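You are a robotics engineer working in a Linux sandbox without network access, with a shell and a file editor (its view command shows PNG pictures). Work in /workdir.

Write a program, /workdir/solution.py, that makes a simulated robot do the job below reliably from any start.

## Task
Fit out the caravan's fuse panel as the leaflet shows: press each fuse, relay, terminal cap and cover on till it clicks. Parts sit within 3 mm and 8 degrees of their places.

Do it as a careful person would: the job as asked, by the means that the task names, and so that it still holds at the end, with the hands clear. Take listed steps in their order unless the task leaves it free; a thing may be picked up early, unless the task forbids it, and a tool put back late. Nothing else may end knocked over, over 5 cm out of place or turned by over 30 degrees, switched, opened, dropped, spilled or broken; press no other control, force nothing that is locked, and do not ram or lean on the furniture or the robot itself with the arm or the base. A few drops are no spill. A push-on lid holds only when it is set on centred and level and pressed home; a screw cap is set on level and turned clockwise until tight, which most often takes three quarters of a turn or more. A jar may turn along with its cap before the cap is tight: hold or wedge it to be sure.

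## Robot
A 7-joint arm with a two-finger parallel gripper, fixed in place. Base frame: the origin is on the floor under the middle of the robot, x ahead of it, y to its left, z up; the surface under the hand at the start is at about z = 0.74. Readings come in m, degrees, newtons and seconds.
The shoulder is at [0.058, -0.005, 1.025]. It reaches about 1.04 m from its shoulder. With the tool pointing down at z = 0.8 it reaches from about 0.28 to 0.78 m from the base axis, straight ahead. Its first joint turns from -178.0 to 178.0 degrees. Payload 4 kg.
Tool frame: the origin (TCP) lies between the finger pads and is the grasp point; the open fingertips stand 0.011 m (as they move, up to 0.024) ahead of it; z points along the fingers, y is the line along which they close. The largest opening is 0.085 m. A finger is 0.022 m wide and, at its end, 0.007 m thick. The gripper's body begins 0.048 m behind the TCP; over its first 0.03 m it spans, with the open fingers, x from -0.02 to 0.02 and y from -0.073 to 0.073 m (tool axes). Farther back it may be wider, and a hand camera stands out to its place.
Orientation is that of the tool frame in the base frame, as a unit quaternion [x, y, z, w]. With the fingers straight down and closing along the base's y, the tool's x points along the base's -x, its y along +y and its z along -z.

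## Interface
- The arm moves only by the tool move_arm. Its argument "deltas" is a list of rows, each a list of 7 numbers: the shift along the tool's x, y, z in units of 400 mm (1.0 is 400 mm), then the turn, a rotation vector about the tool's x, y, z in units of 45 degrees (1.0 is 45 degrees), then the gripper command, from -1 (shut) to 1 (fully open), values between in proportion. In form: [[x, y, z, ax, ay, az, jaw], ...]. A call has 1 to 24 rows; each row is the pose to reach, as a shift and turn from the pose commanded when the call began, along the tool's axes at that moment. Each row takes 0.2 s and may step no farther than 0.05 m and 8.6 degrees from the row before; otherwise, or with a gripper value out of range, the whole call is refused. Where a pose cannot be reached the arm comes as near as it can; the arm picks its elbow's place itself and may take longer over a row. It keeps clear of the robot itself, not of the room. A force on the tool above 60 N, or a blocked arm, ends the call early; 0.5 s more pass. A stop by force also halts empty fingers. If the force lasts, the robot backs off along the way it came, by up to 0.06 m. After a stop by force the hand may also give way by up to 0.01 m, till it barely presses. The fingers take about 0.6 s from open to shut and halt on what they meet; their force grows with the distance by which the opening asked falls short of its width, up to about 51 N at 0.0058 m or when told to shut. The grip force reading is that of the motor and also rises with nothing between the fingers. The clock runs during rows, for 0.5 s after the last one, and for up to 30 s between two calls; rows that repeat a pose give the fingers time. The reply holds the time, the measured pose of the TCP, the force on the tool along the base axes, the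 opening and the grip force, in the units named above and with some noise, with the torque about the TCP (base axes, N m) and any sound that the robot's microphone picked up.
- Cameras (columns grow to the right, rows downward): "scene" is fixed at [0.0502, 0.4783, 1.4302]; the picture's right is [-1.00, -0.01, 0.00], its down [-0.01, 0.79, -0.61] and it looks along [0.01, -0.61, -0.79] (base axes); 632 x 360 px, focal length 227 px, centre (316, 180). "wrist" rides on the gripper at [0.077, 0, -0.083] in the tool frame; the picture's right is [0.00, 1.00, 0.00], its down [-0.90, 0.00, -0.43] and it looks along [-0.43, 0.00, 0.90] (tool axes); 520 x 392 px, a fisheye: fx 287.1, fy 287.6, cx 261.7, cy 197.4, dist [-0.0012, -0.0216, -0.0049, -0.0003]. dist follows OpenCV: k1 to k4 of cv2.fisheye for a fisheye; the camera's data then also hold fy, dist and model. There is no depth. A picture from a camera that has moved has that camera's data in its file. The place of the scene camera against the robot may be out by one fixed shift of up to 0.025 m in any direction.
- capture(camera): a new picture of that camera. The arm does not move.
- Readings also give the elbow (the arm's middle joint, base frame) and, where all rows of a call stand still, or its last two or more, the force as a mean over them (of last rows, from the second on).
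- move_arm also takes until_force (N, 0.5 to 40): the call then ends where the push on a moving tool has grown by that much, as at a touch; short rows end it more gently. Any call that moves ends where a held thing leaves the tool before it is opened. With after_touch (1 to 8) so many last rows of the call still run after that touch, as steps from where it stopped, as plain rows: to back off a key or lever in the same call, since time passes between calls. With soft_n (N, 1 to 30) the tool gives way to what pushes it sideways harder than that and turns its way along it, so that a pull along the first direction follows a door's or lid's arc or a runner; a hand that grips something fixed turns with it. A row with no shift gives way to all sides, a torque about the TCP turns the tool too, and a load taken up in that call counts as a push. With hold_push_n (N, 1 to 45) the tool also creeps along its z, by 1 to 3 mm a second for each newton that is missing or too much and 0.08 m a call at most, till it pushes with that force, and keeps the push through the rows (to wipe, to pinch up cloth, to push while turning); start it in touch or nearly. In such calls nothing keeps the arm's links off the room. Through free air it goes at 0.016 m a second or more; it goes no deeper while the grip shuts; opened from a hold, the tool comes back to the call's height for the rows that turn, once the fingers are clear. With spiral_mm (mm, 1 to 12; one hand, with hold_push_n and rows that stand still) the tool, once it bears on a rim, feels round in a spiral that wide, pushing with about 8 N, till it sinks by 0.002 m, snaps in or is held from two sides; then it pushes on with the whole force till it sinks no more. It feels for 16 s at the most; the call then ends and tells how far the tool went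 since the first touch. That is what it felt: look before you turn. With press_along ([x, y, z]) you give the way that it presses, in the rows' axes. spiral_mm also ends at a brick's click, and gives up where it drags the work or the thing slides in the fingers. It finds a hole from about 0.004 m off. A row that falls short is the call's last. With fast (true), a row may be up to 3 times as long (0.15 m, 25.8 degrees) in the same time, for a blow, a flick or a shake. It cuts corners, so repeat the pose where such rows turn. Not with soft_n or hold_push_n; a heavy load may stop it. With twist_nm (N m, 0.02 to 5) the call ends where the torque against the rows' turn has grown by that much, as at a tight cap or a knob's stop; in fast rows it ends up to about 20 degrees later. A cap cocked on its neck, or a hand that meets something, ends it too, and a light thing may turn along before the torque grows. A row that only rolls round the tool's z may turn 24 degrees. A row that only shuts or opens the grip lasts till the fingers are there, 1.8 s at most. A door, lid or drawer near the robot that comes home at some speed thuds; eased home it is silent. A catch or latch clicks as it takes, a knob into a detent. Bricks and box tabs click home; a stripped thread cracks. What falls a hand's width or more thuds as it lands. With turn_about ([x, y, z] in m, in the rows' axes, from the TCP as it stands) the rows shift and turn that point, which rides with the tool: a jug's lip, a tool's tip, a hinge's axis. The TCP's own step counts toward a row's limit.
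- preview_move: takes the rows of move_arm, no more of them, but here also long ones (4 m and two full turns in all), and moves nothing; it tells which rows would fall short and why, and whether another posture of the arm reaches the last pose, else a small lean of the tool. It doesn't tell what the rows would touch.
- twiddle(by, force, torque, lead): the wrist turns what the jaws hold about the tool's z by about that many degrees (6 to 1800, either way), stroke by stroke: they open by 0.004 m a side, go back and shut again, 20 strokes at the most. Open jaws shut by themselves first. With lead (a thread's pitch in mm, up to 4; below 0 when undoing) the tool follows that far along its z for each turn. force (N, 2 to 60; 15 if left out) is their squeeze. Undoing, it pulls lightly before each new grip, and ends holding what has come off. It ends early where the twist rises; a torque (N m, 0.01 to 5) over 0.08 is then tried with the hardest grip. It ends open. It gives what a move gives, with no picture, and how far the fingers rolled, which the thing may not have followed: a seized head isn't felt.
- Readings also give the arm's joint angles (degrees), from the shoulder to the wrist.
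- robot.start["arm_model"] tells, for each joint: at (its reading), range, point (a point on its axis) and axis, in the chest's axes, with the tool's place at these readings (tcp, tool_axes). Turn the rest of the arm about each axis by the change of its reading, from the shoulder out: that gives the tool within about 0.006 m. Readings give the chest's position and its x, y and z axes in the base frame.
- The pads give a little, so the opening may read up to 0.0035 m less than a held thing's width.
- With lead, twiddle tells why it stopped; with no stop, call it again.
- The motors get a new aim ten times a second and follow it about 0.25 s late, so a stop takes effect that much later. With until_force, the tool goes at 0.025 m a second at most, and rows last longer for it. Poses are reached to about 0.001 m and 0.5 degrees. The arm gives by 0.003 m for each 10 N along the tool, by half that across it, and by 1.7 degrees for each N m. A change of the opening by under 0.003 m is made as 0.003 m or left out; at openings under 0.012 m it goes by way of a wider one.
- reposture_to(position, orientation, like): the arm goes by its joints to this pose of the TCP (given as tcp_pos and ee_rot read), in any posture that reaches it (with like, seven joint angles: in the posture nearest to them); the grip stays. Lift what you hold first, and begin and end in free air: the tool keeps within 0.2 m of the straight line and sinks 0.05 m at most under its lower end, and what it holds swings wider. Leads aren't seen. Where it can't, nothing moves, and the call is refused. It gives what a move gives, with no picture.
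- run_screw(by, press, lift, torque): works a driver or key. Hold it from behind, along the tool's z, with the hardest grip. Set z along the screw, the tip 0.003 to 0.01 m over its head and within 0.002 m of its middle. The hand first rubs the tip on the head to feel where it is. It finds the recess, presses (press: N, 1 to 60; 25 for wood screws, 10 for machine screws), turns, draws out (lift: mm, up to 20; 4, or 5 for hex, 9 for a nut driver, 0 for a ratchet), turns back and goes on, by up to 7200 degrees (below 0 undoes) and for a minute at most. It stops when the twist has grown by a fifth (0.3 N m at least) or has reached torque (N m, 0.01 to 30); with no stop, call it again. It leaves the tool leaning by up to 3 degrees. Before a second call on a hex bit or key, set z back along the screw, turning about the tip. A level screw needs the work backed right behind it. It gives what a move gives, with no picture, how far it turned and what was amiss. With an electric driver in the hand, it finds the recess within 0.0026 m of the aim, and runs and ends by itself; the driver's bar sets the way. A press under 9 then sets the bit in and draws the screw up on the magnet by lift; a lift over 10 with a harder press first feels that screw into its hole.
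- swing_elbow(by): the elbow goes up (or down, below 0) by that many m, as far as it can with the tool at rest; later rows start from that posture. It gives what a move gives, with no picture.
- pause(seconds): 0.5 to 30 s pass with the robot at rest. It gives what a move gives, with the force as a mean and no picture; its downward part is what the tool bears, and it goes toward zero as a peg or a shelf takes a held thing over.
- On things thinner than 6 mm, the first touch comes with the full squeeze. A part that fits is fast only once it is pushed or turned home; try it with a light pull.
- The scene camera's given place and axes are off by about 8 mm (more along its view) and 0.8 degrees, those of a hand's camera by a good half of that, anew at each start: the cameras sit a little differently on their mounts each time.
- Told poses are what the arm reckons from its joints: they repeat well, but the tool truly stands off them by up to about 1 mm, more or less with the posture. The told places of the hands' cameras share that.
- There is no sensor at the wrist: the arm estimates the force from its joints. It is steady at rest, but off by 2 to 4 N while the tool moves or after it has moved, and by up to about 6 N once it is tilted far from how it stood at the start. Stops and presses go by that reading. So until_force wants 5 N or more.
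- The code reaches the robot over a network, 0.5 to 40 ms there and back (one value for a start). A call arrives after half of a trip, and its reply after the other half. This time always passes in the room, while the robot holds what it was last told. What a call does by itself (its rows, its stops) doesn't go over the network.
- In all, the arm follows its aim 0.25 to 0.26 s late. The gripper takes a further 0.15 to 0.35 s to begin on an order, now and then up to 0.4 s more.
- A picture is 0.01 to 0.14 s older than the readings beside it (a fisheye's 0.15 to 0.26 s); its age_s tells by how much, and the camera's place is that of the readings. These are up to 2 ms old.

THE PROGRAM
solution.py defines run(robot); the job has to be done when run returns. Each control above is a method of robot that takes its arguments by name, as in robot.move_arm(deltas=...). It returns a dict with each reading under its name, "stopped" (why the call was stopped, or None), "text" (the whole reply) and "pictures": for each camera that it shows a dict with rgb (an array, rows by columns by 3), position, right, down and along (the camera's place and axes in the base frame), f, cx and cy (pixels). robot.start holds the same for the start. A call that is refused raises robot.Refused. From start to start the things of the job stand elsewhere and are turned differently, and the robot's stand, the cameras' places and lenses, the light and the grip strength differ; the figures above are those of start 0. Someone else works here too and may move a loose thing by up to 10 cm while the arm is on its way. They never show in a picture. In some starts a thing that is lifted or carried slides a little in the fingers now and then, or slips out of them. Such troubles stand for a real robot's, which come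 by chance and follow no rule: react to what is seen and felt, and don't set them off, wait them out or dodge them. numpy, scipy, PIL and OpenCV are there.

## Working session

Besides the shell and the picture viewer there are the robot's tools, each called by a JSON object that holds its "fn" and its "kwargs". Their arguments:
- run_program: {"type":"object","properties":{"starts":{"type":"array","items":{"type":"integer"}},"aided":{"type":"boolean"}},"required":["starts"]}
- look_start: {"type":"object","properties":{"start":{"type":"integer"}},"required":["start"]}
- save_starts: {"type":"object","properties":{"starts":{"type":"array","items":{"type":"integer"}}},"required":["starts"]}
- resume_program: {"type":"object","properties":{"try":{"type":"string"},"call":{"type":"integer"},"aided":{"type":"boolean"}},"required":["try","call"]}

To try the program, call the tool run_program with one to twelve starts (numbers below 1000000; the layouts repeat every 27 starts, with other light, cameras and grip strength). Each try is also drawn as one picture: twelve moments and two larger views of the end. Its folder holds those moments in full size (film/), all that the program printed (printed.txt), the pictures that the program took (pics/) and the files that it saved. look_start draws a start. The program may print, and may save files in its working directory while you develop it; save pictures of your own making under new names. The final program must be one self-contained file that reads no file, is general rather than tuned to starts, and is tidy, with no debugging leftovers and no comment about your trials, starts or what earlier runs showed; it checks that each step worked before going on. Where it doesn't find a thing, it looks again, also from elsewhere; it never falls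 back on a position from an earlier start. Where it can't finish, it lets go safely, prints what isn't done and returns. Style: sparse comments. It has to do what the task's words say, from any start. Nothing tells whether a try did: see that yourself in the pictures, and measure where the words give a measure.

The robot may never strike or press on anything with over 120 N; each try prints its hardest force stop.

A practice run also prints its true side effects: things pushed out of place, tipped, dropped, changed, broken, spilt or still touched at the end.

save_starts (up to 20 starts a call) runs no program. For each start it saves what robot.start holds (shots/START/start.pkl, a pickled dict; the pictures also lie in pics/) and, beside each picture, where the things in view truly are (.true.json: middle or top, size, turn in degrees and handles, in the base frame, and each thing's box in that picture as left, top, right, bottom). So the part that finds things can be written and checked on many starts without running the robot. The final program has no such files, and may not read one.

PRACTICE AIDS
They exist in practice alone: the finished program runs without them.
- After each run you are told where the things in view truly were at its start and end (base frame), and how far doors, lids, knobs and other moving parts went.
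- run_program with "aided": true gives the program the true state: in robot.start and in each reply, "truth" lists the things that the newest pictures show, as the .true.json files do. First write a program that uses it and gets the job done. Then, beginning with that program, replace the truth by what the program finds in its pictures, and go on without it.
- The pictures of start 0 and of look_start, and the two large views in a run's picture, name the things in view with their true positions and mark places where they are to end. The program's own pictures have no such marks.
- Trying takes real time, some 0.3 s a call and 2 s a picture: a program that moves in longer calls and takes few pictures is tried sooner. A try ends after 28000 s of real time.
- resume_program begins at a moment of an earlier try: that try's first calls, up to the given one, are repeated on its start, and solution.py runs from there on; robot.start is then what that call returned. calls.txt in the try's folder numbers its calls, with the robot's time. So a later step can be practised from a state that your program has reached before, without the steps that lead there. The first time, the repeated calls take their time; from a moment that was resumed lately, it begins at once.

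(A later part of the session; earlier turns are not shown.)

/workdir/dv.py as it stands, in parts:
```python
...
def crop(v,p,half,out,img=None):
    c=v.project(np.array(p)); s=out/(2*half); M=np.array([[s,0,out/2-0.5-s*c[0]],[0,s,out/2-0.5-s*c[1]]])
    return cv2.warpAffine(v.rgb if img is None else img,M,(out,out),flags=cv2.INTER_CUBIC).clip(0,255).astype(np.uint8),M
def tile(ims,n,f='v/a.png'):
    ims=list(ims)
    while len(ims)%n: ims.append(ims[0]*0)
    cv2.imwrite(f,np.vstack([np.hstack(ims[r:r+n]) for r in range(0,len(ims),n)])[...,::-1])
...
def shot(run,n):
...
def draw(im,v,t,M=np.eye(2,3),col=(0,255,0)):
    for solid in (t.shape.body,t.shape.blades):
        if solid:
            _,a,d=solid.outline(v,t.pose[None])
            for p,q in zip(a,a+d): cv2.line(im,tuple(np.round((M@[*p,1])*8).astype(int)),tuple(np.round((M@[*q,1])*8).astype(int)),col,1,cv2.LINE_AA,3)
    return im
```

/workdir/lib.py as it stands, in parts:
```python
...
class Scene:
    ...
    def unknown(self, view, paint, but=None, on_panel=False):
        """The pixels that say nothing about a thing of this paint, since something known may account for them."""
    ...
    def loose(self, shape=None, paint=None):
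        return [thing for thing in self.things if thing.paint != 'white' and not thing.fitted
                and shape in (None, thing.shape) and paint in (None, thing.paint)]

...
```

{"fn": "run_program", "kwargs": {"starts": [14,15,16,17,18,19,20,21,22,23,24,25]}}

```text
start 14: the program ran to its end; ended at 258 s after 181 calls; force stops 0; side effects: none; picture: runs/024_start14/film.png
truly, at the start (base frame, m): red fuse middle [0.449, 0.062, 0.743], turned -102.0 degrees; orange fuse middle [0.619, 0.204, 0.743], turned -118.0 degrees; red fuse middle [0.373, 0.421, 0.743], turned -41.0 degrees; yellow fuse middle [0.694, -0.313, 0.743], turned 175.0 degrees; blue fuse middle [0.674, -0.244, 0.743], turned 81.0 degrees; green fuse middle [0.655, 0.155, 0.743], turned 101.0 degrees; orange fuse middle [0.457, -0.188, 0.743], turned 106.0 degrees; yellow fuse middle [0.471, 0.219, 0.743], turned 130.0 degrees; red fuse middle [0.406, -0.354, 0.743], turned -98.0 degrees; black relay middle [0.37, -0.006, 0.748], turned 42.0 degrees; purple relay middle [0.58, -0.398, 0.748], turned 99.0 degrees; black relay middle [0.706, -0.403, 0.748], turned 79.0 degrees; red terminal cap middle [0.785, -0.27, 0.751], turned -19.0 degrees; black terminal cap middle [0.698, -0.066, 0.751], turned -101.0 degrees; fuse cover middle [0.627, 0.467, 0.752], turned 86.0 degrees; fuse cover middle [0.724, 0.397, 0.752], turned 134.0 degrees
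truly, at the end (base frame, m): red fuse middle [0.449, 0.062, 0.743], turned -102.0 degrees; blue fuse middle [0.692, -0.012, 0.743], turned -81.0 degrees; yellow fuse middle [0.694, -0.313, 0.743], turned 175.0 degrees; blue fuse middle [0.674, -0.244, 0.743], turned 81.0 degrees; green fuse middle [0.655, 0.155, 0.743], turned 101.0 degrees; orange fuse middle [0.457, -0.188, 0.743], turned 106.0 degrees; red fuse middle [0.406, -0.354, 0.743], turned -98.0 degrees; black relay middle [0.37, -0.006, 0.748], turned 42.0 degrees; purple relay middle [0.58, -0.398, 0.748], turned 99.0 degrees; black relay middle [0.706, -0.403, 0.748], turned 79.0 degrees; red terminal cap middle [0.58, -0.058, 0.779], turned 107.0 degrees; black terminal cap middle [0.52, -0.058, 0.779], turned -16.0 degrees; fuse cover middle [0.627, 0.467, 0.752], turned 86.0 degrees; fuse cover middle [0.724, 0.397, 0.752], turned 134.0 degrees; fuse holder middle [0.525, -0.235, 0.746], turned -90.0 degrees; relay holder middle [0.61, -0.23, 0.747], turned -90.0 degrees
red terminal cap: deliberate drop
black terminal cap: deliberate drop
black terminal cap: the fingers did not close on it squarely
Every part has clicked home.

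start 15: the program ran to its end; ended at 199 s after 146 calls; force stops 0; side effects: none; picture: runs/024_start15/film.png
truly, at the start (base frame, m): red fuse middle [0.754, 0.083, 0.743], turned 49.0 degrees; orange fuse middle [0.727, 0.157, 0.743], turned -173.0 degrees; blue fuse middle [0.474, 0.095, 0.743], turned -173.0 degrees; red fuse middle [0.697, 0.05, 0.743], turned 139.0 degrees; yellow fuse middle [0.583, -0.405, 0.743], turned 25.0 degrees; green fuse middle [0.524, 0.37, 0.743], turned 43.0 degrees; orange fuse middle [0.772, -0.259, 0.743], turned -122.0 degrees; yellow fuse middle [0.476, 0.282, 0.743], turned -29.0 degrees; red fuse middle [0.472, 0.17, 0.743], turned 68.0 degrees; black relay middle [0.498, -0.219, 0.748], turned 7.0 degrees; purple relay middle [0.703, -0.058, 0.748], turned -154.0 degrees; black relay middle [0.652, -0.381, 0.748], turned 41.0 degrees; red terminal cap middle [0.623, -0.082, 0.751], turned -180.0 degrees; fuse cover middle [0.674, 0.359, 0.752], turned 69.0 degrees; fuse cover middle [0.82, 0.4, 0.752], turned 147.0 degrees; fuse holder middle [0.575, -0.185, 0.746], turned -90.0 degrees
truly, at the end (base frame, m): red fuse middle [0.754, 0.083, 0.743], turned 49.0 degrees; orange fuse middle [0.727, 0.157, 0.743], turned -173.0 degrees; blue fuse middle [0.474, 0.095, 0.743], turned -173.0 degrees; red fuse middle [0.697, 0.05, 0.743], turned 139.0 degrees; blue fuse middle [0.799, -0.195, 0.743], turned -79.0 degrees; green fuse middle [0.524, 0.37, 0.743], turned 43.0 degrees; orange fuse middle [0.772, -0.259, 0.743], turned -122.0 degrees; red fuse middle [0.472, 0.17, 0.743], turned 68.0 degrees; black relay middle [0.498, -0.219, 0.748], turned 7.0 degrees; purple relay middle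 [0.705, -0.059, 0.748], turned -162.0 degrees; black relay middle [0.652, -0.381, 0.748], turned 41.0 degrees; red terminal cap middle [0.63, -0.008, 0.78], turned 44.0 degrees; black terminal cap middle [0.57, -0.008, 0.779], turned -103.0 degrees; fuse cover middle [0.674, 0.359, 0.752], turned 69.0 degrees; fuse cover middle [0.82, 0.4, 0.752], turned 147.0 degrees; fuse holder middle [0.575, -0.185, 0.746], turned -90.0 degrees
red terminal cap: deliberate drop
black terminal cap: deliberate drop
Every part has clicked home.

start 16: the program ran to its end; ended at 376 s after 295 calls; force stops 0; side effects: none; picture: runs/024_start16/film.png
truly, at the start (base frame, m): red fuse middle [0.403, -0.316, 0.743], turned -98.0 degrees; orange fuse middle [0.437, -0.271, 0.743], turned -60.0 degrees; blue fuse middle [0.432, -0.146, 0.743], turned 84.0 degrees; red fuse middle [0.693, -0.236, 0.743], turned 147.0 degrees; yellow fuse middle [0.138, -0.623, 0.743], turned -121.0 degrees; blue fuse middle [0.302, -0.445, 0.743], turned 82.0 degrees; green fuse middle [0.623, -0.099, 0.743], turned -63.0 degrees; orange fuse middle [0.273, -0.49, 0.743], turned -44.0 degrees; yellow fuse middle [0.55, -0.27, 0.745], turned 145.0 degrees; red fuse middle [0.178, -0.801, 0.743], turned 117.0 degrees; black relay middle [0.184, -0.497, 0.748], turned -152.0 degrees; purple relay middle [0.425, -0.581, 0.748], turned -4.0 degrees; black relay middle [0.219, -0.773, 0.748], turned -13.0 degrees; red terminal cap middle [0.249, -0.413, 0.751], turned 11.0 degrees; black terminal cap middle [0.168, -0.549, 0.751], turned -22.0 degrees; fuse cover middle [0.588, -0.405, 0.752], turned 60.0 degrees
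truly, at the end (base frame, m): red fuse middle [0.403, -0.316, 0.743], turned -98.0 degrees; orange fuse middle [0.437, -0.271, 0.743], turned -60.0 degrees; blue fuse middle [0.432, -0.146, 0.743], turned 84.0 degrees; red fuse middle [0.693, -0.236, 0.743], turned 147.0 degrees; yellow fuse middle [0.138, -0.623, 0.743], turned -121.0 degrees; blue fuse middle [0.314, -0.45, 0.743], turned 123.0 degrees; green fuse middle [0.623, -0.099, 0.743], turned -63.0 degrees; orange fuse middle [0.273, -0.49, 0.743], turned -44.0 degrees; yellow fuse middle [0.55, -0.27, 0.745], turned 145.0 degrees; red fuse middle [0.178, -0.801, 0.743], turned 117.0 degrees; black relay middle [0.184, -0.497, 0.748], turned -152.0 degrees; purple relay middle [0.425, -0.581, 0.748], turned -4.0 degrees; black relay middle [0.219, -0.773, 0.748], turned -13.0 degrees; red terminal cap middle [0.311, -0.356, 0.75], turned 35.0 degrees; black terminal cap middle [0.168, -0.549, 0.751], turned -22.0 degrees; fuse cover middle [0.588, -0.405, 0.752], turned 60.0 degrees
red terminal cap: deliberate drop
Not done: red terminal cap; black terminal cap

start 17: the program ran to its end; ended at 255 s after 178 calls; force stops 0; side effects: none; picture: runs/024_start17/film.png
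truly, at the start (base frame, m): red fuse middle [0.693, 0.204, 0.743], turned -49.0 degrees; orange fuse middle [0.699, 0.367, 0.743], turned 60.0 degrees; blue fuse middle [0.407, 0.664, 0.743], turned 2.0 degrees; red fuse middle [0.425, 0.416, 0.743], turned -71.0 degrees; yellow fuse middle [0.316, -0.088, 0.743], turned -113.0 degrees; blue fuse middle [0.429, -0.04, 0.743], turned -53.0 degrees; green fuse middle [0.357, 0.307, 0.743], turned 75.0 degrees; orange fuse middle [0.404, 0.259, 0.743], turned 115.0 degrees; yellow fuse middle [0.542, 0.665, 0.743], turned -160.0 degrees; red fuse middle [0.63, 0.06, 0.743], turned -86.0 degrees; black relay middle [0.587, -0.158, 0.748], turned -77.0 degrees; purple relay middle [0.713, -0.111, 0.748], turned 150.0 degrees; black relay middle [0.662, -0.254, 0.748], turned 158.0 degrees; red terminal cap middle [0.472, 0.071, 0.751], turned 88.0 degrees; black terminal cap middle [0.672, 0.152, 0.751], turned -34.0 degrees; fuse cover middle [0.595, 0.546, 0.752], turned -81.0 degrees
truly, at the end (base frame, m): red fuse middle [0.693, 0.204, 0.743], turned -49.0 degrees; orange fuse middle [0.699, 0.367, 0.743], turned 60.0 degrees; blue fuse middle [0.407, 0.664, 0.743], turned 2.0 degrees; red fuse middle [0.425, 0.416, 0.743], turned -71.0 degrees; green fuse middle [0.357, 0.307, 0.743], turned 75.0 degrees; orange fuse middle [0.404, 0.259, 0.743], turned 115.0 degrees; yellow fuse middle [0.542, 0.665, 0.743], turned -160.0 degrees; red fuse middle [0.63, 0.06, 0.743], turned -86.0 degrees; black relay middle [0.587, -0.158, 0.748], turned -77.0 degrees; purple relay middle [0.713, -0.111, 0.748], turned 150.0 degrees; black relay middle [0.662, -0.254, 0.748], turned 158.0 degrees; red terminal cap middle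 [0.58, 0.142, 0.779], turned -166.0 degrees; black terminal cap middle [0.726, 0.161, 0.753], turned -96.0 degrees; fuse cover middle [0.595, 0.546, 0.752], turned -81.0 degrees; fuse cover middle [0.72, 0.49, 0.752], turned 171.0 degrees; fuse panel leaflet middle [0.847, 0.187, 0.873], turned -90.0 degrees
red terminal cap: deliberate drop
black terminal cap: deliberate drop
Not done: black terminal cap

start 18: the program ran to its end; ended at 540 s after 399 calls; force stops 0; side effects: none; picture: runs/024_start18/film.png
truly, at the start (base frame, m): red fuse middle [0.453, -0.292, 0.743], turned -69.0 degrees; orange fuse middle [0.627, 0.367, 0.743], turned 78.0 degrees; blue fuse middle [0.392, 0.146, 0.743], turned 25.0 degrees; red fuse middle [0.678, 0.157, 0.743], turned 59.0 degrees; yellow fuse middle [0.453, -0.356, 0.743], turned 71.0 degrees; blue fuse middle [0.681, -0.348, 0.743], turned -91.0 degrees; green fuse middle [0.817, 0.128, 0.743], turned 39.0 degrees; orange fuse middle [0.547, -0.462, 0.743], turned -97.0 degrees; yellow fuse middle [0.441, 0.263, 0.743], turned -154.0 degrees; red fuse middle [0.383, -0.461, 0.743], turned 76.0 degrees; black relay middle [0.694, -0.032, 0.748], turned 136.0 degrees; purple relay middle [0.358, -0.318, 0.748], turned 45.0 degrees; black relay middle [0.674, -0.196, 0.748], turned -14.0 degrees; red terminal cap middle [0.684, -0.107, 0.751], turned 170.0 degrees; black terminal cap middle [0.388, -0.382, 0.751], turned -74.0 degrees; fuse cover middle [0.61, 0.242, 0.752], turned -83.0 degrees
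truly, at the end (base frame, m): red fuse middle [0.453, -0.292, 0.743], turned -69.0 degrees; orange fuse middle [0.627, 0.367, 0.743], turned 78.0 degrees; blue fuse middle [0.392, 0.146, 0.743], turned 25.0 degrees; red fuse middle [0.678, 0.157, 0.743], turned 59.0 degrees; yellow fuse middle [0.453, -0.356, 0.743], turned 71.0 degrees; blue fuse middle [0.681, -0.348, 0.743], turned -91.0 degrees; orange fuse middle [0.547, -0.462, 0.743], turned -97.0 degrees; yellow fuse middle [0.441, 0.263, 0.743], turned -154.0 degrees; red fuse middle [0.383, -0.461, 0.743], turned 76.0 degrees; black relay middle [0.694, -0.032, 0.748], turned 136.0 degrees; purple relay middle [0.358, -0.318, 0.748], turned 45.0 degrees; black relay middle [0.678, -0.198, 0.748], turned -11.0 degrees; red terminal cap middle [0.58, -0.158, 0.779], turned -129.0 degrees; black terminal cap middle [0.463, -0.222, 0.75], turned -119.0 degrees; fuse cover middle [0.61, 0.242, 0.752], turned -83.0 degrees; fuse cover middle [0.373, 0.352, 0.752], turned 81.0 degrees
red terminal cap: deliberate drop
black terminal cap: deliberate drop
Not done: black terminal cap

start 19: the program ran to its end; ended at 361 s after 287 calls; force stops 0; side effects: none; picture: runs/024_start19/film.png
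truly, at the start (base frame, m): red fuse middle [0.438, -0.282, 0.743], turned 124.0 degrees; orange fuse middle [0.329, 0.006, 0.743], turned -162.0 degrees; blue fuse middle [0.6, 0.198, 0.743], turned 22.0 degrees; red fuse middle [0.436, 0.038, 0.743], turned -2.0 degrees; yellow fuse middle [0.473, -0.353, 0.743], turned -138.0 degrees; green fuse middle [0.598, 0.269, 0.743], turned -94.0 degrees; orange fuse middle [0.702, -0.426, 0.743], turned -8.0 degrees; yellow fuse middle [0.683, 0.069, 0.743], turned -104.0 degrees; red fuse middle [0.672, -0.305, 0.743], turned 70.0 degrees; black relay middle [0.696, -0.19, 0.748], turned -174.0 degrees; purple relay middle [0.41, -0.157, 0.748], turned 114.0 degrees; black relay middle [0.697, -0.241, 0.748], turned -167.0 degrees; red terminal cap middle [0.738, -0.405, 0.751], turned -24.0 degrees; black terminal cap middle [0.394, -0.268, 0.751], turned -80.0 degrees; fuse cover middle [0.528, 0.401, 0.752], turned -176.0 degrees; fuse cover middle [0.816, 0.315, 0.752], turned -63.0 degrees
truly, at the end (base frame, m): red fuse middle [0.438, -0.282, 0.743], turned 124.0 degrees; orange fuse middle [0.329, 0.006, 0.743], turned -162.0 degrees; blue fuse middle [0.6, 0.198, 0.743], turned 22.0 degrees; red fuse middle [0.436, 0.038, 0.743], turned -2.0 degrees; yellow fuse middle [0.473, -0.353, 0.743], turned -138.0 degrees; blue fuse middle [0.68, -0.012, 0.743], turned 58.0 degrees; green fuse middle [0.598, 0.269, 0.743], turned -94.0 degrees; yellow fuse middle [0.683, 0.069, 0.743], turned -104.0 degrees; red fuse middle [0.672, -0.305, 0.743], turned 70.0 degrees; black relay middle [0.696, -0.19, 0.748], turned -174.0 degrees; purple relay middle [0.41, -0.157, 0.748], turned 114.0 degrees; black relay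 middle [0.696, -0.24, 0.748], turned -167.0 degrees; red terminal cap middle [0.412, -0.073, 0.749], turned -102.0 degrees; black terminal cap middle [0.394, -0.268, 0.751], turned -80.0 degrees; fuse cover middle [0.528, 0.401, 0.752], turned -176.0 degrees; fuse cover middle [0.816, 0.315, 0.752], turned -63.0 degrees
red terminal cap: deliberate drop
Not done: red terminal cap; black terminal cap

start 20: the program ran to its end; ended at 191 s after 151 calls; force stops 0; side effects: none; picture: runs/024_start20/film.png
truly, at the start (base frame, m): red fuse middle [0.485, -0.414, 0.743], turned 34.0 degrees; orange fuse middle [0.615, 0.147, 0.743], turned 35.0 degrees; blue fuse middle [0.434, -0.004, 0.743], turned 79.0 degrees; red fuse middle [0.424, 0.245, 0.743], turned 150.0 degrees; yellow fuse middle [0.683, -0.159, 0.743], turned 170.0 degrees; blue fuse middle [0.682, -0.237, 0.743], turned -9.0 degrees; orange fuse middle [0.419, -0.291, 0.743], turned -160.0 degrees; black relay middle [0.671, -0.548, 0.748], turned 59.0 degrees; purple relay middle [0.424, -0.358, 0.748], turned -107.0 degrees; black relay middle [0.593, -0.233, 0.748], turned 91.0 degrees; red terminal cap middle [0.44, -0.554, 0.751], turned 174.0 degrees; black terminal cap middle [0.686, -0.374, 0.751], turned -66.0 degrees; fuse cover middle [0.677, 0.205, 0.752], turned 91.0 degrees; fuse cover middle [0.678, 0.334, 0.752], turned -160.0 degrees; fuse holder middle [0.525, -0.335, 0.746], turned -90.0 degrees; relay holder middle [0.61, -0.33, 0.747], turned -90.0 degrees
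truly, at the end (base frame, m): red fuse middle [0.485, -0.414, 0.743], turned 34.0 degrees; blue fuse middle [0.434, -0.004, 0.743], turned 79.0 degrees; red fuse middle [0.424, 0.245, 0.743], turned 150.0 degrees; yellow fuse middle [0.683, -0.159, 0.743], turned 170.0 degrees; blue fuse middle [0.682, -0.237, 0.743], turned -9.0 degrees; green fuse middle [0.647, 0.042, 0.743], turned 40.0 degrees; orange fuse middle [0.419, -0.291, 0.743], turned -160.0 degrees; yellow fuse middle [0.651, -0.072, 0.743], turned 138.0 degrees; red fuse middle [0.679, -0.025, 0.743], turned -159.0 degrees; purple relay middle [0.424, -0.358, 0.748], turned -107.0 degrees; black relay middle [0.593, -0.233, 0.748], turned 91.0 degrees; red terminal cap middle [0.58, -0.158, 0.779], turned -75.0 degrees; black terminal cap middle [0.52, -0.157, 0.78], turned 30.0 degrees; fuse cover middle [0.677, 0.205, 0.752], turned 91.0 degrees; fuse cover middle [0.678, 0.334, 0.752], turned -160.0 degrees; fuse holder middle [0.525, -0.335, 0.746], turned -90.0 degrees
red terminal cap: deliberate drop
black terminal cap: deliberate drop
Every part has clicked home.

start 21: the program ran to its end; ended at 238 s after 173 calls; force stops 0; side effects: none; picture: runs/024_start21/film.png
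truly, at the start (base frame, m): red fuse middle [0.705, -0.325, 0.743], turned 61.0 degrees; orange fuse middle [0.47, 0.394, 0.743], turned 86.0 degrees; blue fuse middle [0.662, 0.105, 0.743], turned 75.0 degrees; red fuse middle [0.69, 0.162, 0.743], turned -128.0 degrees; yellow fuse middle [0.781, -0.346, 0.743], turned -178.0 degrees; blue fuse middle [0.37, -0.074, 0.743], turned -60.0 degrees; green fuse middle [0.459, 0.161, 0.743], turned -57.0 degrees; orange fuse middle [0.665, -0.124, 0.743], turned 143.0 degrees; yellow fuse middle [0.396, 0.148, 0.743], turned -109.0 degrees; red fuse middle [0.635, -0.357, 0.743], turned 0.0 degrees; black relay middle [0.671, -0.268, 0.748], turned -13.0 degrees; purple relay middle [0.589, -0.237, 0.752], turned 173.0 degrees; black relay middle [0.436, -0.039, 0.748], turned -19.0 degrees; red terminal cap middle [0.553, -0.428, 0.751], turned 96.0 degrees; black terminal cap middle [0.584, -0.504, 0.751], turned -12.0 degrees; fuse cover middle [0.664, 0.356, 0.752], turned -101.0 degrees
truly, at the end (base frame, m): red fuse middle [0.705, -0.325, 0.743], turned 61.0 degrees; blue fuse middle [0.662, 0.105, 0.743], turned 75.0 degrees; yellow fuse middle [0.781, -0.346, 0.743], turned -178.0 degrees; blue fuse middle [0.37, -0.074, 0.743], turned -60.0 degrees; orange fuse middle [0.665, -0.124, 0.743], turned 143.0 degrees; red fuse middle [0.635, -0.357, 0.743], turned 0.0 degrees; black relay middle [0.671, -0.267, 0.748], turned -12.0 degrees; purple relay middle [0.589, -0.238, 0.752], turned 173.0 degrees; black relay middle [0.436, -0.039, 0.748], turned -19.0 degrees; red terminal cap middle [0.58, -0.108, 0.779], turned 15.0 degrees; black terminal cap middle [0.52, -0.108, 0.779], turned 46.0 degrees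; fuse cover middle [0.664, 0.356, 0.752], turned -101.0 degrees; fuse cover middle [0.313, 0.34, 0.752], turned 113.0 degrees; relay holder middle [0.601, -0.26, 0.747], turned -87.0 degrees; fuse holder middle [0.525, -0.285, 0.746], turned -90.0 degrees; fuse panel leaflet middle [0.822, -0.02, 0.873], turned -90.0 degrees
red terminal cap: deliberate drop
black terminal cap: deliberate drop
Every part has clicked home.

start 22: the program ran to its end; ended at 218 s after 156 calls; force stops 0; side effects: none; picture: runs/024_start22/film.png
truly, at the start (base frame, m): red fuse middle [0.391, -0.125, 0.743], turned 159.0 degrees; orange fuse middle [0.45, -0.154, 0.743], turned 15.0 degrees; blue fuse middle [0.333, 0.18, 0.743], turned 48.0 degrees; red fuse middle [0.68, 0.336, 0.743], turned -3.0 degrees; yellow fuse middle [0.674, -0.533, 0.743], turned -126.0 degrees; blue fuse middle [0.701, -0.267, 0.743], turned -13.0 degrees; green fuse middle [0.692, 0.194, 0.743], turned -159.0 degrees; orange fuse middle [0.46, -0.098, 0.743], turned 178.0 degrees; yellow fuse middle [0.445, 0.137, 0.743], turned 99.0 degrees; red fuse middle [0.325, -0.291, 0.743], turned -3.0 degrees; black relay middle [0.619, -0.456, 0.748], turned 7.0 degrees; purple relay middle [0.364, -0.187, 0.748], turned 105.0 degrees; black relay middle [0.685, -0.15, 0.748], turned 84.0 degrees; red terminal cap middle [0.54, -0.477, 0.751], turned -11.0 degrees; black terminal cap middle [0.647, -0.204, 0.751], turned -110.0 degrees; fuse cover middle [0.429, 0.031, 0.752], turned -98.0 degrees
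truly, at the end (base frame, m): red fuse middle [0.391, -0.125, 0.743], turned 159.0 degrees; orange fuse middle [0.45, -0.154, 0.743], turned 15.0 degrees; blue fuse middle [0.333, 0.18, 0.743], turned 48.0 degrees; yellow fuse middle [0.674, -0.533, 0.743], turned -126.0 degrees; blue fuse middle [0.72, -0.263, 0.743], turned 13.0 degrees; orange fuse middle [0.46, -0.098, 0.743], turned 178.0 degrees; yellow fuse middle [0.445, 0.137, 0.743], turned 99.0 degrees; red fuse middle [0.325, -0.291, 0.743], turned -3.0 degrees; black relay middle [0.619, -0.456, 0.748], turned 7.0 degrees; purple relay middle [0.364, -0.187, 0.748], turned 105.0 degrees; black relay middle [0.685, -0.15, 0.748], turned 84.0 degrees; red terminal cap middle [0.58, -0.158, 0.779], turned -62.0 degrees; black terminal cap middle [0.52, -0.158, 0.779], turned -75.0 degrees; fuse cover middle [0.429, 0.031, 0.752], turned -98.0 degrees; fuse holder middle [0.525, -0.335, 0.746], turned -90.0 degrees; relay holder middle [0.61, -0.33, 0.747], turned -90.0 degrees
red terminal cap: deliberate drop
black terminal cap: deliberate drop
Every part has clicked home.

start 23: the program ran to its end; ended at 240 s after 170 calls; force stops 0; side effects: none; picture: runs/024_start23/film.png
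truly, at the start (base frame, m): red fuse middle [0.668, 0.021, 0.743], turned -51.0 degrees; orange fuse middle [0.507, 0.263, 0.743], turned -120.0 degrees; blue fuse middle [0.714, 0.127, 0.743], turned 85.0 degrees; red fuse middle [0.619, 0.391, 0.743], turned 80.0 degrees; blue fuse middle [0.715, 0.076, 0.743], turned 53.0 degrees; green fuse middle [0.648, 0.422, 0.743], turned -14.0 degrees; orange fuse middle [0.496, 0.056, 0.743], turned -138.0 degrees; yellow fuse middle [0.496, 0.563, 0.743], turned -178.0 degrees; red fuse middle [0.742, -0.267, 0.743], turned -117.0 degrees; black relay middle [0.503, -0.21, 0.748], turned -92.0 degrees; purple relay middle [0.601, -0.237, 0.748], turned -158.0 degrees; black relay middle [0.517, 0.01, 0.748], turned -135.0 degrees; red terminal cap middle [0.531, -0.289, 0.751], turned 33.0 degrees; black terminal cap middle [0.428, 0.047, 0.751], turned -53.0 degrees; fuse cover middle [0.456, 0.197, 0.752], turned 83.0 degrees; fuse cover middle [0.752, 0.587, 0.752], turned -87.0 degrees
truly, at the end (base frame, m): red fuse middle [0.668, 0.021, 0.743], turned -51.0 degrees; blue fuse middle [0.714, 0.124, 0.743], turned 85.0 degrees; red fuse middle [0.619, 0.391, 0.743], turned 80.0 degrees; yellow fuse middle [0.766, -0.097, 0.743], turned -122.0 degrees; blue fuse middle [0.715, 0.077, 0.743], turned 53.0 degrees; orange fuse middle [0.496, 0.056, 0.743], turned -138.0 degrees; yellow fuse middle [0.496, 0.563, 0.743], turned -178.0 degrees; black relay middle [0.503, -0.21, 0.748], turned -92.0 degrees; purple relay middle [0.601, -0.237, 0.748], turned -158.0 degrees; black relay middle [0.517, 0.01, 0.748], turned -135.0 degrees; red terminal cap middle [0.63, 0.092, 0.779], turned 83.0 degrees; black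 terminal cap middle [0.57, 0.092, 0.779], turned -113.0 degrees; fuse cover middle [0.456, 0.197, 0.752], turned 83.0 degrees; fuse cover middle [0.752, 0.587, 0.752], turned -87.0 degrees; fuse holder middle [0.575, -0.085, 0.746], turned -90.0 degrees; relay holder middle [0.66, -0.08, 0.747], turned -90.0 degrees
red terminal cap: deliberate drop
black terminal cap: deliberate drop
Every part has clicked home.

start 24: the program ran to its end; ended at 233 s after 165 calls; force stops 0; side effects: none; picture: runs/024_start24/film.png
truly, at the start (base frame, m): red fuse middle [0.77, -0.201, 0.743], turned 159.0 degrees; orange fuse middle [0.71, 0.26, 0.743], turned -154.0 degrees; blue fuse middle [0.69, 0.315, 0.743], turned 151.0 degrees; red fuse middle [0.692, 0.433, 0.743], turned 127.0 degrees; yellow fuse middle [0.408, 0.049, 0.743], turned -160.0 degrees; blue fuse middle [0.558, -0.094, 0.743], turned -157.0 degrees; green fuse middle [0.473, 0.484, 0.743], turned 24.0 degrees; orange fuse middle [0.407, -0.003, 0.743], turned 40.0 degrees; yellow fuse middle [0.462, 0.169, 0.743], turned -12.0 degrees; red fuse middle [0.692, 0.146, 0.743], turned -52.0 degrees; black relay middle [0.452, -0.053, 0.748], turned -85.0 degrees; purple relay middle [0.579, -0.017, 0.748], turned -87.0 degrees; black relay middle [0.686, -0.05, 0.748], turned 35.0 degrees; red terminal cap middle [0.672, -0.245, 0.751], turned -38.0 degrees; black terminal cap middle [0.342, -0.147, 0.751], turned -153.0 degrees; fuse cover middle [0.395, 0.293, 0.752], turned 103.0 degrees
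truly, at the end (base frame, m): red fuse middle [0.77, -0.201, 0.743], turned 159.0 degrees; orange fuse middle [0.71, 0.26, 0.743], turned -154.0 degrees; blue fuse middle [0.69, 0.315, 0.743], turned 151.0 degrees; red fuse middle [0.692, 0.433, 0.743], turned 127.0 degrees; yellow fuse middle [0.408, 0.049, 0.743], turned -160.0 degrees; green fuse middle [0.473, 0.484, 0.743], turned 24.0 degrees; orange fuse middle [0.407, -0.003, 0.743], turned 40.0 degrees; yellow fuse middle [0.462, 0.169, 0.743], turned -12.0 degrees; red fuse middle [0.692, 0.146, 0.743], turned -52.0 degrees; black relay middle [0.452, -0.053, 0.748], turned -85.0 degrees; purple relay middle [0.579, -0.017, 0.748], turned -87.0 degrees; black relay middle [0.686, -0.051, 0.748], turned 34.0 degrees; red terminal cap middle [0.58, 0.042, 0.779], turned -14.0 degrees; black terminal cap middle [0.53, -0.088, 0.762], turned -18.0 degrees; fuse cover middle [0.395, 0.293, 0.752], turned 103.0 degrees; fuse cover middle [0.629, 0.461, 0.752], turned -86.0 degrees
red terminal cap: deliberate drop
black terminal cap: deliberate drop
Not done: black terminal cap

start 25: the program ran to its end; ended at 243 s after 185 calls; force stops 0; side effects: none; picture: runs/024_start25/film.png
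truly, at the start (base frame, m): red fuse middle [0.651, -0.013, 0.743], turned 56.0 degrees; orange fuse middle [0.464, 0.249, 0.743], turned 69.0 degrees; blue fuse middle [0.653, 0.078, 0.743], turned 160.0 degrees; red fuse middle [0.651, 0.165, 0.743], turned 132.0 degrees; blue fuse middle [0.57, -0.1, 0.745], turned -15.0 degrees; green fuse middle [0.538, 0.459, 0.743], turned -69.0 degrees; orange fuse middle [0.649, -0.131, 0.743], turned -12.0 degrees; yellow fuse middle [0.404, 0.117, 0.743], turned 109.0 degrees; red fuse middle [0.678, 0.035, 0.743], turned 14.0 degrees; black relay middle [0.376, -0.15, 0.748], turned -168.0 degrees; purple relay middle [0.668, -0.364, 0.748], turned -18.0 degrees; black relay middle [0.736, -0.291, 0.748], turned -43.0 degrees; red terminal cap middle [0.472, -0.326, 0.751], turned 149.0 degrees; black terminal cap middle [0.711, -0.414, 0.751], turned -150.0 degrees; fuse cover middle [0.594, 0.336, 0.752], turned -74.0 degrees; fuse cover middle [0.701, 0.339, 0.752], turned -90.0 degrees
truly, at the end (base frame, m): red fuse middle [0.651, -0.013, 0.743], turned 56.0 degrees; orange fuse middle [0.464, 0.249, 0.743], turned 69.0 degrees; blue fuse middle [0.653, 0.078, 0.743], turned 160.0 degrees; red fuse middle [0.651, 0.165, 0.743], turned 132.0 degrees; yellow fuse middle [0.676, -0.078, 0.743], turned -29.0 degrees; blue fuse middle [0.57, -0.1, 0.745], turned -15.0 degrees; green fuse middle [0.538, 0.459, 0.743], turned -69.0 degrees; orange fuse middle [0.649, -0.131, 0.743], turned -12.0 degrees; red fuse middle [0.678, 0.035, 0.743], turned 14.0 degrees; black relay middle [0.376, -0.15, 0.748], turned -168.0 degrees; purple relay middle [0.668, -0.364, 0.748], turned -18.0 degrees; black relay middle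 [0.736, -0.291, 0.748], turned -43.0 degrees; red terminal cap middle [0.58, -0.058, 0.779], turned 105.0 degrees; black terminal cap middle [0.55, -0.023, 0.777], turned 54.0 degrees; fuse cover middle [0.594, 0.336, 0.752], turned -74.0 degrees; fuse cover middle [0.701, 0.339, 0.752], turned -90.0 degrees
red terminal cap: deliberate drop
black terminal cap: deliberate drop
Not done: black terminal cap
```

```bash
cd /workdir && for s in 16 17 18 19 24 25; do echo "== $s"; awk '/DROP/{c++} c>0' runs/024_start$s/log.txt | grep -E "DROP|TROUBLE|seen.*(cap|relay)|rejected (red|black)|END|grasp |picture" | tr '\n' '|' | sed 's/|   picture/ p/g' | tr '|' '\n' | cut -c1-170 | head -24; done; cat e15.py dv.py
```

```text
== 16
  DROP 0.3 34.64 [ 0.2495 -0.4177  0.8285] [ 0.1687 -0.128   0.0885]
  TROUBLE red terminal cap deliberate drop p 23 p 24 p 25 p 26
   seen red terminal cap at [ 0.333  -0.4734  0.7496] yaw -21.9 up [1. 0. 0.] q 0.98 n 1045
   seen black relay at [ 0.1819 -0.4984  0.748 ] yaw -151.9 up [1. 0. 0.] q 0.82 n 1713
   seen black terminal cap at [ 0.1671 -0.5495  0.7505] yaw 38.6 up [0. 0. 1.] q 0.71 n 871 p 27 p 28
   seen red terminal cap at [ 0.332  -0.4732  0.7496] yaw -16.7 up [1. 0. 0.] q 0.95 n 3177 p 29
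  grasp terminal cap to stage cost 9.6 axis 2 lean 0 roll -44 [ 0.3304 -0.4816  0.7702] 0.031 False
   height at grasp -0.2909 p 30
  grasp terminal cap to stage cost 2.7 axis 2 lean 0 roll -90 [ 0.3118 -0.3554  0.7642] 0.031 True
   height at grasp -0.4909 p 31
  grasp terminal cap to stage cost 2.7 axis 2 lean 0 roll -90 [ 0.3119 -0.3549  0.7642] 0.031 True
   height at grasp -0.4909 p 32
  grasp terminal cap to stage cost 2.7 axis 2 lean 0 roll -90 [ 0.3114 -0.3557  0.7642] 0.031 True
   height at grasp -0.3909 p 33
  grasp terminal cap to stage cost 2.7 axis 2 lean 0 roll -89 [ 0.3125 -0.3542  0.7642] 0.031 True
   height at grasp -0.4909 p 34
  grasp terminal cap to stage cost 2.8 axis 2 lean 0 roll -90 [ 0.3124 -0.3547  0.7642] 0.031 True
   height at grasp -0.5909 p 35
  grasp terminal cap to stage cost 2.7 axis 2 lean 0 roll -90 [ 0.3118 -0.3557  0.7642] 0.031 True
   height at grasp -0.3909 p 36
  grasp terminal cap to stage cost 2.7 axis 2 lean 0 roll -89 [ 0.3118 -0.3549  0.7642] 0.031 True
   height at grasp -0.3909 p 37
  grasp terminal cap to stage cost 2.8 axis 2 lean 0 roll -90 [ 0.3126 -0.3543  0.7642] 0.031 True
   height at grasp -0.4909 p 38
== 17
  DROP 0.6 12.93 [0.528  0.1335 0.8256] [ 0.1173 -0.022   0.0856]
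  TROUBLE red terminal cap deliberate drop p 19 p 20
   seen red terminal cap at [0.5291 0.0578 0.7496] yaw 150.0 up [1. 0. 0.] q 0.98 n 2181 p 21 p 22
   seen red terminal cap at [0.5291 0.0582 0.7496] yaw 149.4 up [1. 0. 0.] q 0.98 n 2579 p 23
  grasp terminal cap to stage cost 7.2 axis 1 lean 20 roll -38 [0.5271 0.068  0.7722] 0.0292 False
   height at grasp 0.01415 p 24
  grasp terminal cap to stage cost 2.4 axis 1 lean 25 roll -89 [0.463  0.0671 0.7667] 0.0292 True
   height at grasp -0.6622 p 25
  grasp terminal cap direct cost 3.2 axis 1 lean 0 roll -55 [0.4289 0.1737 0.7733] 0.0292 False
   height at grasp 0.3109 p 26
  END red terminal cap height -0.4 clicks 1 p 27 p 28
   seen black terminal cap at [0.6717 0.1529 0.7505] yaw 29.0 up [0. 0. 1.] q 0.98 n 2169 p 29
  grasp terminal cap direct cost 3.2 axis 1 lean 0 roll -69 [0.6715 0.153  0.7733] 0.0292 False
   height at grasp -0.4891
  DROP 0.6 10.85 [0.5951 0.1529 0.8257] [0.098  0.0452 0.0857]
  TROUBLE black terminal cap deliberate drop p 30 p 31 p 32 p 33 p 34 p 35 p 36 p 37 p 38 p 39 p 40 p 41 p 42 p 43
   seen purple relay at [ 0.7132 -0.1098  0.748 ] yaw 150.9 up [1. 0. 0.] q 0.89 n 1124
   seen black relay at [ 0.6627 -0.2531  0.748 ] yaw 158.3 up [1. 0. 0.] q 0.84 n 780
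   seen black relay at [ 0.5888 -0.1583  0.748 ] yaw -77.7 up [1. 0. 0.] q 0.78 n 1109
   seen black terminal cap at [0.7279 0.1632 0.7496] yaw 18.0 up [1. 0. 0.] q 0.80 n 562 p 44 p 45
   seen black relay at [0.7328 0.1618 0.7515] yaw 5.2 up [0. 1. 0.] q 0.78 n 3088 p 46 p 47
   seen black relay at [0.7327 0.1624 0.7515] yaw 6.2 up [0. 1. 0.] q 0.82 n 1187 p 48 p 49 p 50 p 51 p 52 p 53 p 54 p 55 p 56 p 57
   seen purple relay at [ 0.7131 -0.1097  0.748 ] yaw 150.7 up [1. 0. 0.] q 0.89 n 1126
   seen black relay at [ 0.6626 -0.2528  0.748 ] yaw 157.7 up [1. 0. 0.] q 0.83 n 782
== 18
  DROP 0.6 35.55 [ 0.6146 -0.1414  0.8286] [0.0913 0.0646 0.0886]
  TROUBLE red terminal cap deliberate drop p 19 p 20
   seen red terminal cap at [ 0.653  -0.1823  0.7505] yaw -37.5 up [ 0.  0. -1.] q 0.95 n 2597 p 21 p 22
   seen red terminal cap at [ 0.6517 -0.181   0.7505] yaw 175.1 up [ 0.  0. -1.] q 0.94 n 2506
   seen black relay at [ 0.6779 -0.1981  0.748 ] yaw -14.8 up [1. 0. 0.] q 0.90 n 4589 p 23
  grasp terminal cap to stage cost 8.0 axis 1 lean 25 roll 155 [ 0.6469 -0.1767  0.7667] 0.0292 True
   height at grasp -0.6622 p 24
  grasp terminal cap to stage cost 2.4 axis 1 lean 25 roll -91 [ 0.3591 -0.1593  0.7667] 0.0292 True
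   height at grasp -0.4622 p 25
  grasp terminal cap direct cost 3.7 axis 1 lean 0 roll -66 [ 0.3707 -0.1285  0.7733] 0.0292 False
   height at grasp -0.7891 p 26
  END red terminal cap height 0 clicks 1 p 27 p 28
   seen purple relay at [ 0.3579 -0.3172  0.748 ] yaw 44.7 up [1. 0. 0.] q 0.96 n 3665
   seen black terminal cap at [ 0.3877 -0.3824  0.7505] yaw 158.4 up [0. 0. 1.] q 0.93 n 2355 p 29
  grasp terminal cap direct cost 3.2 axis 1 lean 0 roll -56 [ 0.3879 -0.3825  0.7733] 0.0292 False
   height at grasp 0.6109
  DROP 0.85 29.02 [ 0.5196 -0.205   0.8278] [ 0.1549 -0.0305  0.0878]
  TROUBLE black terminal cap deliberate drop p 30 p 31 p 32 p 33
   seen black relay at [ 0.6785 -0.1986  0.748 ] yaw -11.8 up [1. 0. 0.] q 0.83 n 1428 p 34 p 35 p 36 p 37 p 38 p 39 p 40 p 41 p 42 p 43
   seen purple relay at [ 0.3588 -0.3183  0.748 ] yaw 44.6 up [1. 0. 0.] q 0.88 n 1497
   seen black relay at [ 0.6788 -0.1986  0.748 ] yaw -12.0 up [1. 0. 0.] q 0.76 n 1182
   seen black relay at [ 0.6934 -0.0315  0.748 ] yaw 136.1 up [1. 0. 0.] q 0.77 n 1204 p 44 p 45 p 46 p 47 p 48 p 49 p 50 p 51 p 52 p 53
   seen purple relay at [ 0.3591 -0.3181  0.748 ] yaw 44.1 up [1. 0. 0.] q 0.87 n 1501
   seen black relay at [ 0.6788 -0.1987  0.748 ] yaw -11.9 up [1. 0. 0.] q 0.79 n 1182
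== 19
  DROP 0.3 15.68 [ 0.6801 -0.3426  0.8252] [0.2926 0.1299 0.0852]
  TROUBLE red terminal cap deliberate drop p 19 p 20 p 21 p 22
   seen red terminal cap at [ 0.7274 -0.2269  0.7496] yaw 81.8 up [1. 0. 0.] q 0.98 n 948
   seen black relay at [ 0.6963 -0.2398  0.748 ] yaw -165.9 up [1. 0. 0.] q 0.86 n 1601
   seen black relay at [ 0.6953 -0.1897  0.748 ] yaw -173.2 up [1. 0. 0.] q 0.72 n 923 p 23 p 24
   seen red terminal cap at [ 0.7268 -0.228   0.7496] yaw 79.9 up [1. 0. 0.] q 0.98 n 3061
   seen black relay at [ 0.6945 -0.2413  0.748 ] yaw -166.9 up [1. 0. 0.] q 0.87 n 4425
   seen black relay at [ 0.694  -0.1907  0.748 ] yaw -174.2 up [1. 0. 0.] q 0.84 n 3394 p 25
  grasp terminal cap to stage cost 8.3 axis 2 lean 12 roll 9 [ 0.7277 -0.2276  0.7689] 0.031 False
   height at grasp 0.2507 p 26
  grasp terminal cap to stage cost 2.8 axis 2 lean 0 roll -88 [ 0.4349 -0.0867  0.7642] 0.031 True
   height at grasp -0.9909 p 27
  grasp terminal cap to stage cost 3.1 axis 2 lean 0 roll -89 [ 0.4128 -0.0728  0.7642] 0.031 True
   height at grasp -0.8909 p 28
  grasp terminal cap to stage cost 3.1 axis 2 lean 0 roll -90 [ 0.4116 -0.0739  0.7642] 0.031 True
   height at grasp -0.8909 p 29
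  grasp terminal cap to stage cost 3.1 axis 2 lean 0 roll -90 [ 0.4119 -0.0739  0.7642] 0.031 True
   height at grasp -0.8909 p 30
  grasp terminal cap to stage cost 3.1 axis 2 lean 0 roll -89 [ 0.4126 -0.0747  0.7642] 0.031 True
   height at grasp -0.6909 p 31
  grasp terminal cap to stage cost 3.1 axis 2 lean 0 roll -90 [ 0.4127 -0.0744  0.7642] 0.031 True
   height at grasp -0.8909 p 32
  grasp terminal cap to stage cost 3.1 axis 2 lean 0 roll -90 [ 0.4121 -0.0741  0.7642] 0.031 True
   height at grasp -0.7909 p 33
== 24
  DROP 0.85 30.97 [ 0.6092 -0.0173  0.8272] [0.1682 0.0591 0.0872]
  TROUBLE red terminal cap deliberate drop p 19 p 20
    rejected red [0.6869 0.0287 0.74  ]
   seen purple relay at [ 0.5777 -0.0174  0.748 ] yaw -87.1 up [1. 0. 0.] q 0.92 n 4316 p 21 p 22
   seen red terminal cap at [0.6947 0.0226 0.7496] yaw -20.3 up [1. 0. 0.] q 0.99 n 1007
   seen purple relay at [ 0.5781 -0.0176  0.748 ] yaw -87.4 up [1. 0. 0.] q 0.96 n 1636
   seen black relay at [ 0.6874 -0.0499  0.748 ] yaw 34.0 up [1. 0. 0.] q 0.88 n 1624 p 23 p 24
   seen red terminal cap at [0.6937 0.0229 0.7496] yaw -24.4 up [1. 0. 0.] q 0.98 n 2784 p 25
  grasp terminal cap to stage cost 3.9 axis 1 lean 25 roll 153 [0.6895 0.0248 0.7667] 0.0292 True
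   height at grasp -0.6622 p 26
  grasp terminal cap direct cost 3.7 axis 1 lean 0 roll -66 [0.3772 0.112  0.7733] 0.0292 False
   height at grasp -0.1891 p 27
  END red terminal cap height -0.4 clicks 1 p 28 p 29
   seen black terminal cap at [ 0.3412 -0.1461  0.7505] yaw -12.4 up [0. 0. 1.] q 0.96 n 2428 p 30
  grasp terminal cap direct cost 4.0 axis 1 lean 0 roll -68 [ 0.3412 -0.1459  0.7733] 0.0292 False
   height at grasp 0.01091
  DROP 0.3 14.75 [ 0.3931 -0.1074  0.825 ] [ 0.2583 -0.1569  0.085 ]
  TROUBLE black terminal cap deliberate drop p 31 p 32 p 33 p 34
   seen black relay at [ 0.4529 -0.0529  0.748 ] yaw -85.3 up [1. 0. 0.] q 0.87 n 1639 p 35 p 36 p 37 p 38 p 39 p 40 p 41 p 42 p 43 p 44
   seen purple relay at [ 0.5788 -0.0175  0.748 ] yaw -87.4 up [1. 0. 0.] q 0.92 n 1436
   seen black relay at [ 0.4528 -0.0533  0.748 ] yaw -85.7 up [1. 0. 0.] q 0.83 n 1504
   seen black relay at [ 0.6874 -0.0497  0.748 ] yaw 36.5 up [1. 0. 0.] q 0.78 n 1196 p 45 p 46 p 47 p 48 p 49 p 50 p 51 p 52 p 53 p 54
   seen purple relay at [ 0.5788 -0.0174  0.748 ] yaw -86.5 up [1. 0. 0.] q 0.92 n 1428
   seen black relay at [ 0.4529 -0.0536  0.748 ] yaw -85.5 up [1. 0. 0.] q 0.85 n 1508
== 25
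  DROP 0.3 21 [ 0.4901 -0.2478  0.8261] [ 0.2979 -0.0601  0.0861]
  TROUBLE red terminal cap deliberate drop p 19 p 20 p 21 p 22
   seen red terminal cap at [ 0.5313 -0.3548  0.7496] yaw 156.1 up [1. 0. 0.] q 0.98 n 1015 p 23 p 24
   seen red terminal cap at [ 0.5306 -0.3548  0.7496] yaw 157.5 up [1. 0. 0.] q 0.97 n 2951 p 25
  grasp terminal cap to stage cost 0.5 axis 1 lean 0 roll 15 [ 0.5272 -0.3531  0.7673] 0.0292 False
   height at grasp -0.2891 p 26
  grasp terminal cap to stage cost 2.4 axis 1 lean 25 roll -89 [ 0.4373 -0.0829  0.7667] 0.0292 True
   height at grasp -0.6622 p 27
  grasp terminal cap direct cost 3.4 axis 1 lean 0 roll -54 [0.4193 0.0197 0.7733] 0.0292 False
   height at grasp -0.2891 p 28
  END red terminal cap height -0.2 clicks 1 p 29 p 30
   seen purple relay at [ 0.6675 -0.3646  0.748 ] yaw -17.8 up [1. 0. 0.] q 0.82 n 2446
   seen black terminal cap at [ 0.7112 -0.4137  0.7505] yaw 69.4 up [0. 0. 1.] q 0.97 n 2510 p 31
  grasp terminal cap direct cost 5.0 axis 1 lean 12 roll 6 [ 0.7071 -0.4115  0.775 ] 0.0292 False
   height at grasp -0.1453
  DROP 1 28.98 [ 0.5305 -0.0666  0.8256] [ 0.1168 -0.0196  0.0856]
  TROUBLE black terminal cap deliberate drop p 32 p 33
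   seen black relay at [ 0.5501 -0.0279  0.7763] yaw -92.5 up [1. 0. 0.] q 0.76 n 4941 p 34 p 35
   seen black relay at [ 0.5547 -0.0248  0.7763] yaw -39.7 up [1. 0. 0.] q 0.70 n 1691 p 36 p 37 p 38 p 39 p 40 p 41 p 42 p 43 p 44 p 45
   seen purple relay at [ 0.6693 -0.3649  0.748 ] yaw -17.0 up [1. 0. 0.] q 0.91 n 1043
   seen black relay at [ 0.3754 -0.1499  0.748 ] yaw -169.0 up [1. 0. 0.] q 0.79 n 1612
   seen black relay at [ 0.7376 -0.2926  0.748 ] yaw -42.7 up [1. 0. 0.] q 0.76 n 1119
   seen black terminal cap at [ 0.5509 -0.024   0.7779] yaw -31.4 up [1. 0. 0.] q 0.88 n 953 p 46 p 47
   seen black relay at [ 0.5562 -0.0238  0.7763] yaw -8.0 up [1. 0. 0.] q 0.74 n 6480 p 48 p 49
from dv import *
ims=[]
for n in map(int,sys.argv[2:]):
    v,S=shot(sys.argv[1],n); im=v.rgb.clip(0,255).astype(np.uint8).copy()
    for t in S.loose(): draw(im,v,t)
    cv2.putText(im,str(n),(5,20),0,0.7,(255,255,0),2); ims.append(im)
tile(ims,3)
from lib import *
import glob,sys
SETS=sorted(glob.glob('runs/01[56]_*/survey.pkl'))
def load(f):
    D=pickle.load(open(f,'rb')); mount,pan=pickle.load(open(f.replace('survey','cal'),'rb'))
    V=[View(d['picture'],d['tool'],d['opening'],mount) for d in D]; th={}
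    for d in D:
        tr=d['truth']; tr=tr['things'] if isinstance(tr,dict) else tr
        for t in tr or []: th[(t['name'],tuple(t['centre']))]=t
    return V,pan,list(th.values())
def crop(v,p,half,out,img=None):
    c=v.project(np.array(p)); s=out/(2*half); M=np.array([[s,0,out/2-0.5-s*c[0]],[0,s,out/2-0.5-s*c[1]]])
    return cv2.warpAffine(v.rgb if img is None else img,M,(out,out),flags=cv2.INTER_CUBIC).clip(0,255).astype(np.uint8),M
def tile(ims,n,f='v/a.png'):
    ims=list(ims)
    while len(ims)%n: ims.append(ims[0]*0)
    cv2.imwrite(f,np.vstack([np.hstack(ims[r:r+n]) for r in range(0,len(ims),n)])[...,::-1])
def best_views(V,p):
    p=np.array(p); return sorted([v for v in V if v.shows(p+np.array([[0,0,0],[.012,0,0],[-.012,0,0],[0,.012,0],[0,-.012,0]])).all()],key=lambda v:np.linalg.norm(v.eye-p)**3/(v.eye[2]-0.74))
SH={s.name:s for s in (FUSE,RELAY,CAP,COVER,FUSE_HOLDER,RELAY_HOLDER,LEAFLET)}
def shot(run,n):
    pic,tool,op,mount,sc=pickle.load(open(glob.glob(f'runs/{run}*')[0]+f'/p{n:03d}.pkl','rb'))
    v=View(pic,tool,op,mount); S=None
    if sc:
        S=Scene.__new__(Scene); S.panel,S.gains,S.edge,th=sc; S.table=S.panel[2,3]; S.things=[]
        for name,paint,pose,fitted in th:
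            t=Thing(SH[name],paint,pose); t.fitted=fitted; S.things.append(t)
        S.paint(v)
    return v,S
def draw(im,v,t,M=np.eye(2,3),col=(0,255,0)):
    for solid in (t.shape.body,t.shape.blades):
        if solid:
            _,a,d=solid.outline(v,t.pose[None])
            for p,q in zip(a,a+d): cv2.line(im,tuple(np.round((M@[*p,1])*8).astype(int)),tuple(np.round((M@[*q,1])*8).astype(int)),col,1,cv2.LINE_AA,3)
    return im
```

```bash
cd /workdir && cat > e19.py <<'E'
# e19.py RUN:shot:x,y,z[:paint] ... crops around a point with the paint map and unknown mask
from dv import *
ims=[]
for a in sys.argv[1:]:
    run,n,p,*rest=a.split(':'); paint=rest[0] if rest else 'black'; half=int(rest[1]) if len(rest)>1 else 70
    v,S=shot(run,int(n)); p=[float(x) for x in p.split(',')]
    im,M=crop(v,p,half,350)
    for t in S.loose(): draw(im,v,t,M)
    m=np.dstack([v.paints[paint]*255,S.unknown(v,paint,on_panel=True)*120+(1-v.clear)*60,v.paints['table']*120]).astype(np.float32)
    ims+= [im,crop(v,p,half,350,m)[0]]
tile(ims,4)
E
python3 e19.py 024_start18:30:0.463,-0.222,0.75 024_start18:32:0.463,-0.222,0.75 024_start24:33:0.53,-0.088,0.762 024_start17:44:0.726,0.161,0.753 024_start25:32:0.55,-0.023,0.777 024_start24:19:0.6,-0.03,0.75:black:100
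```

```text
(no output)
```

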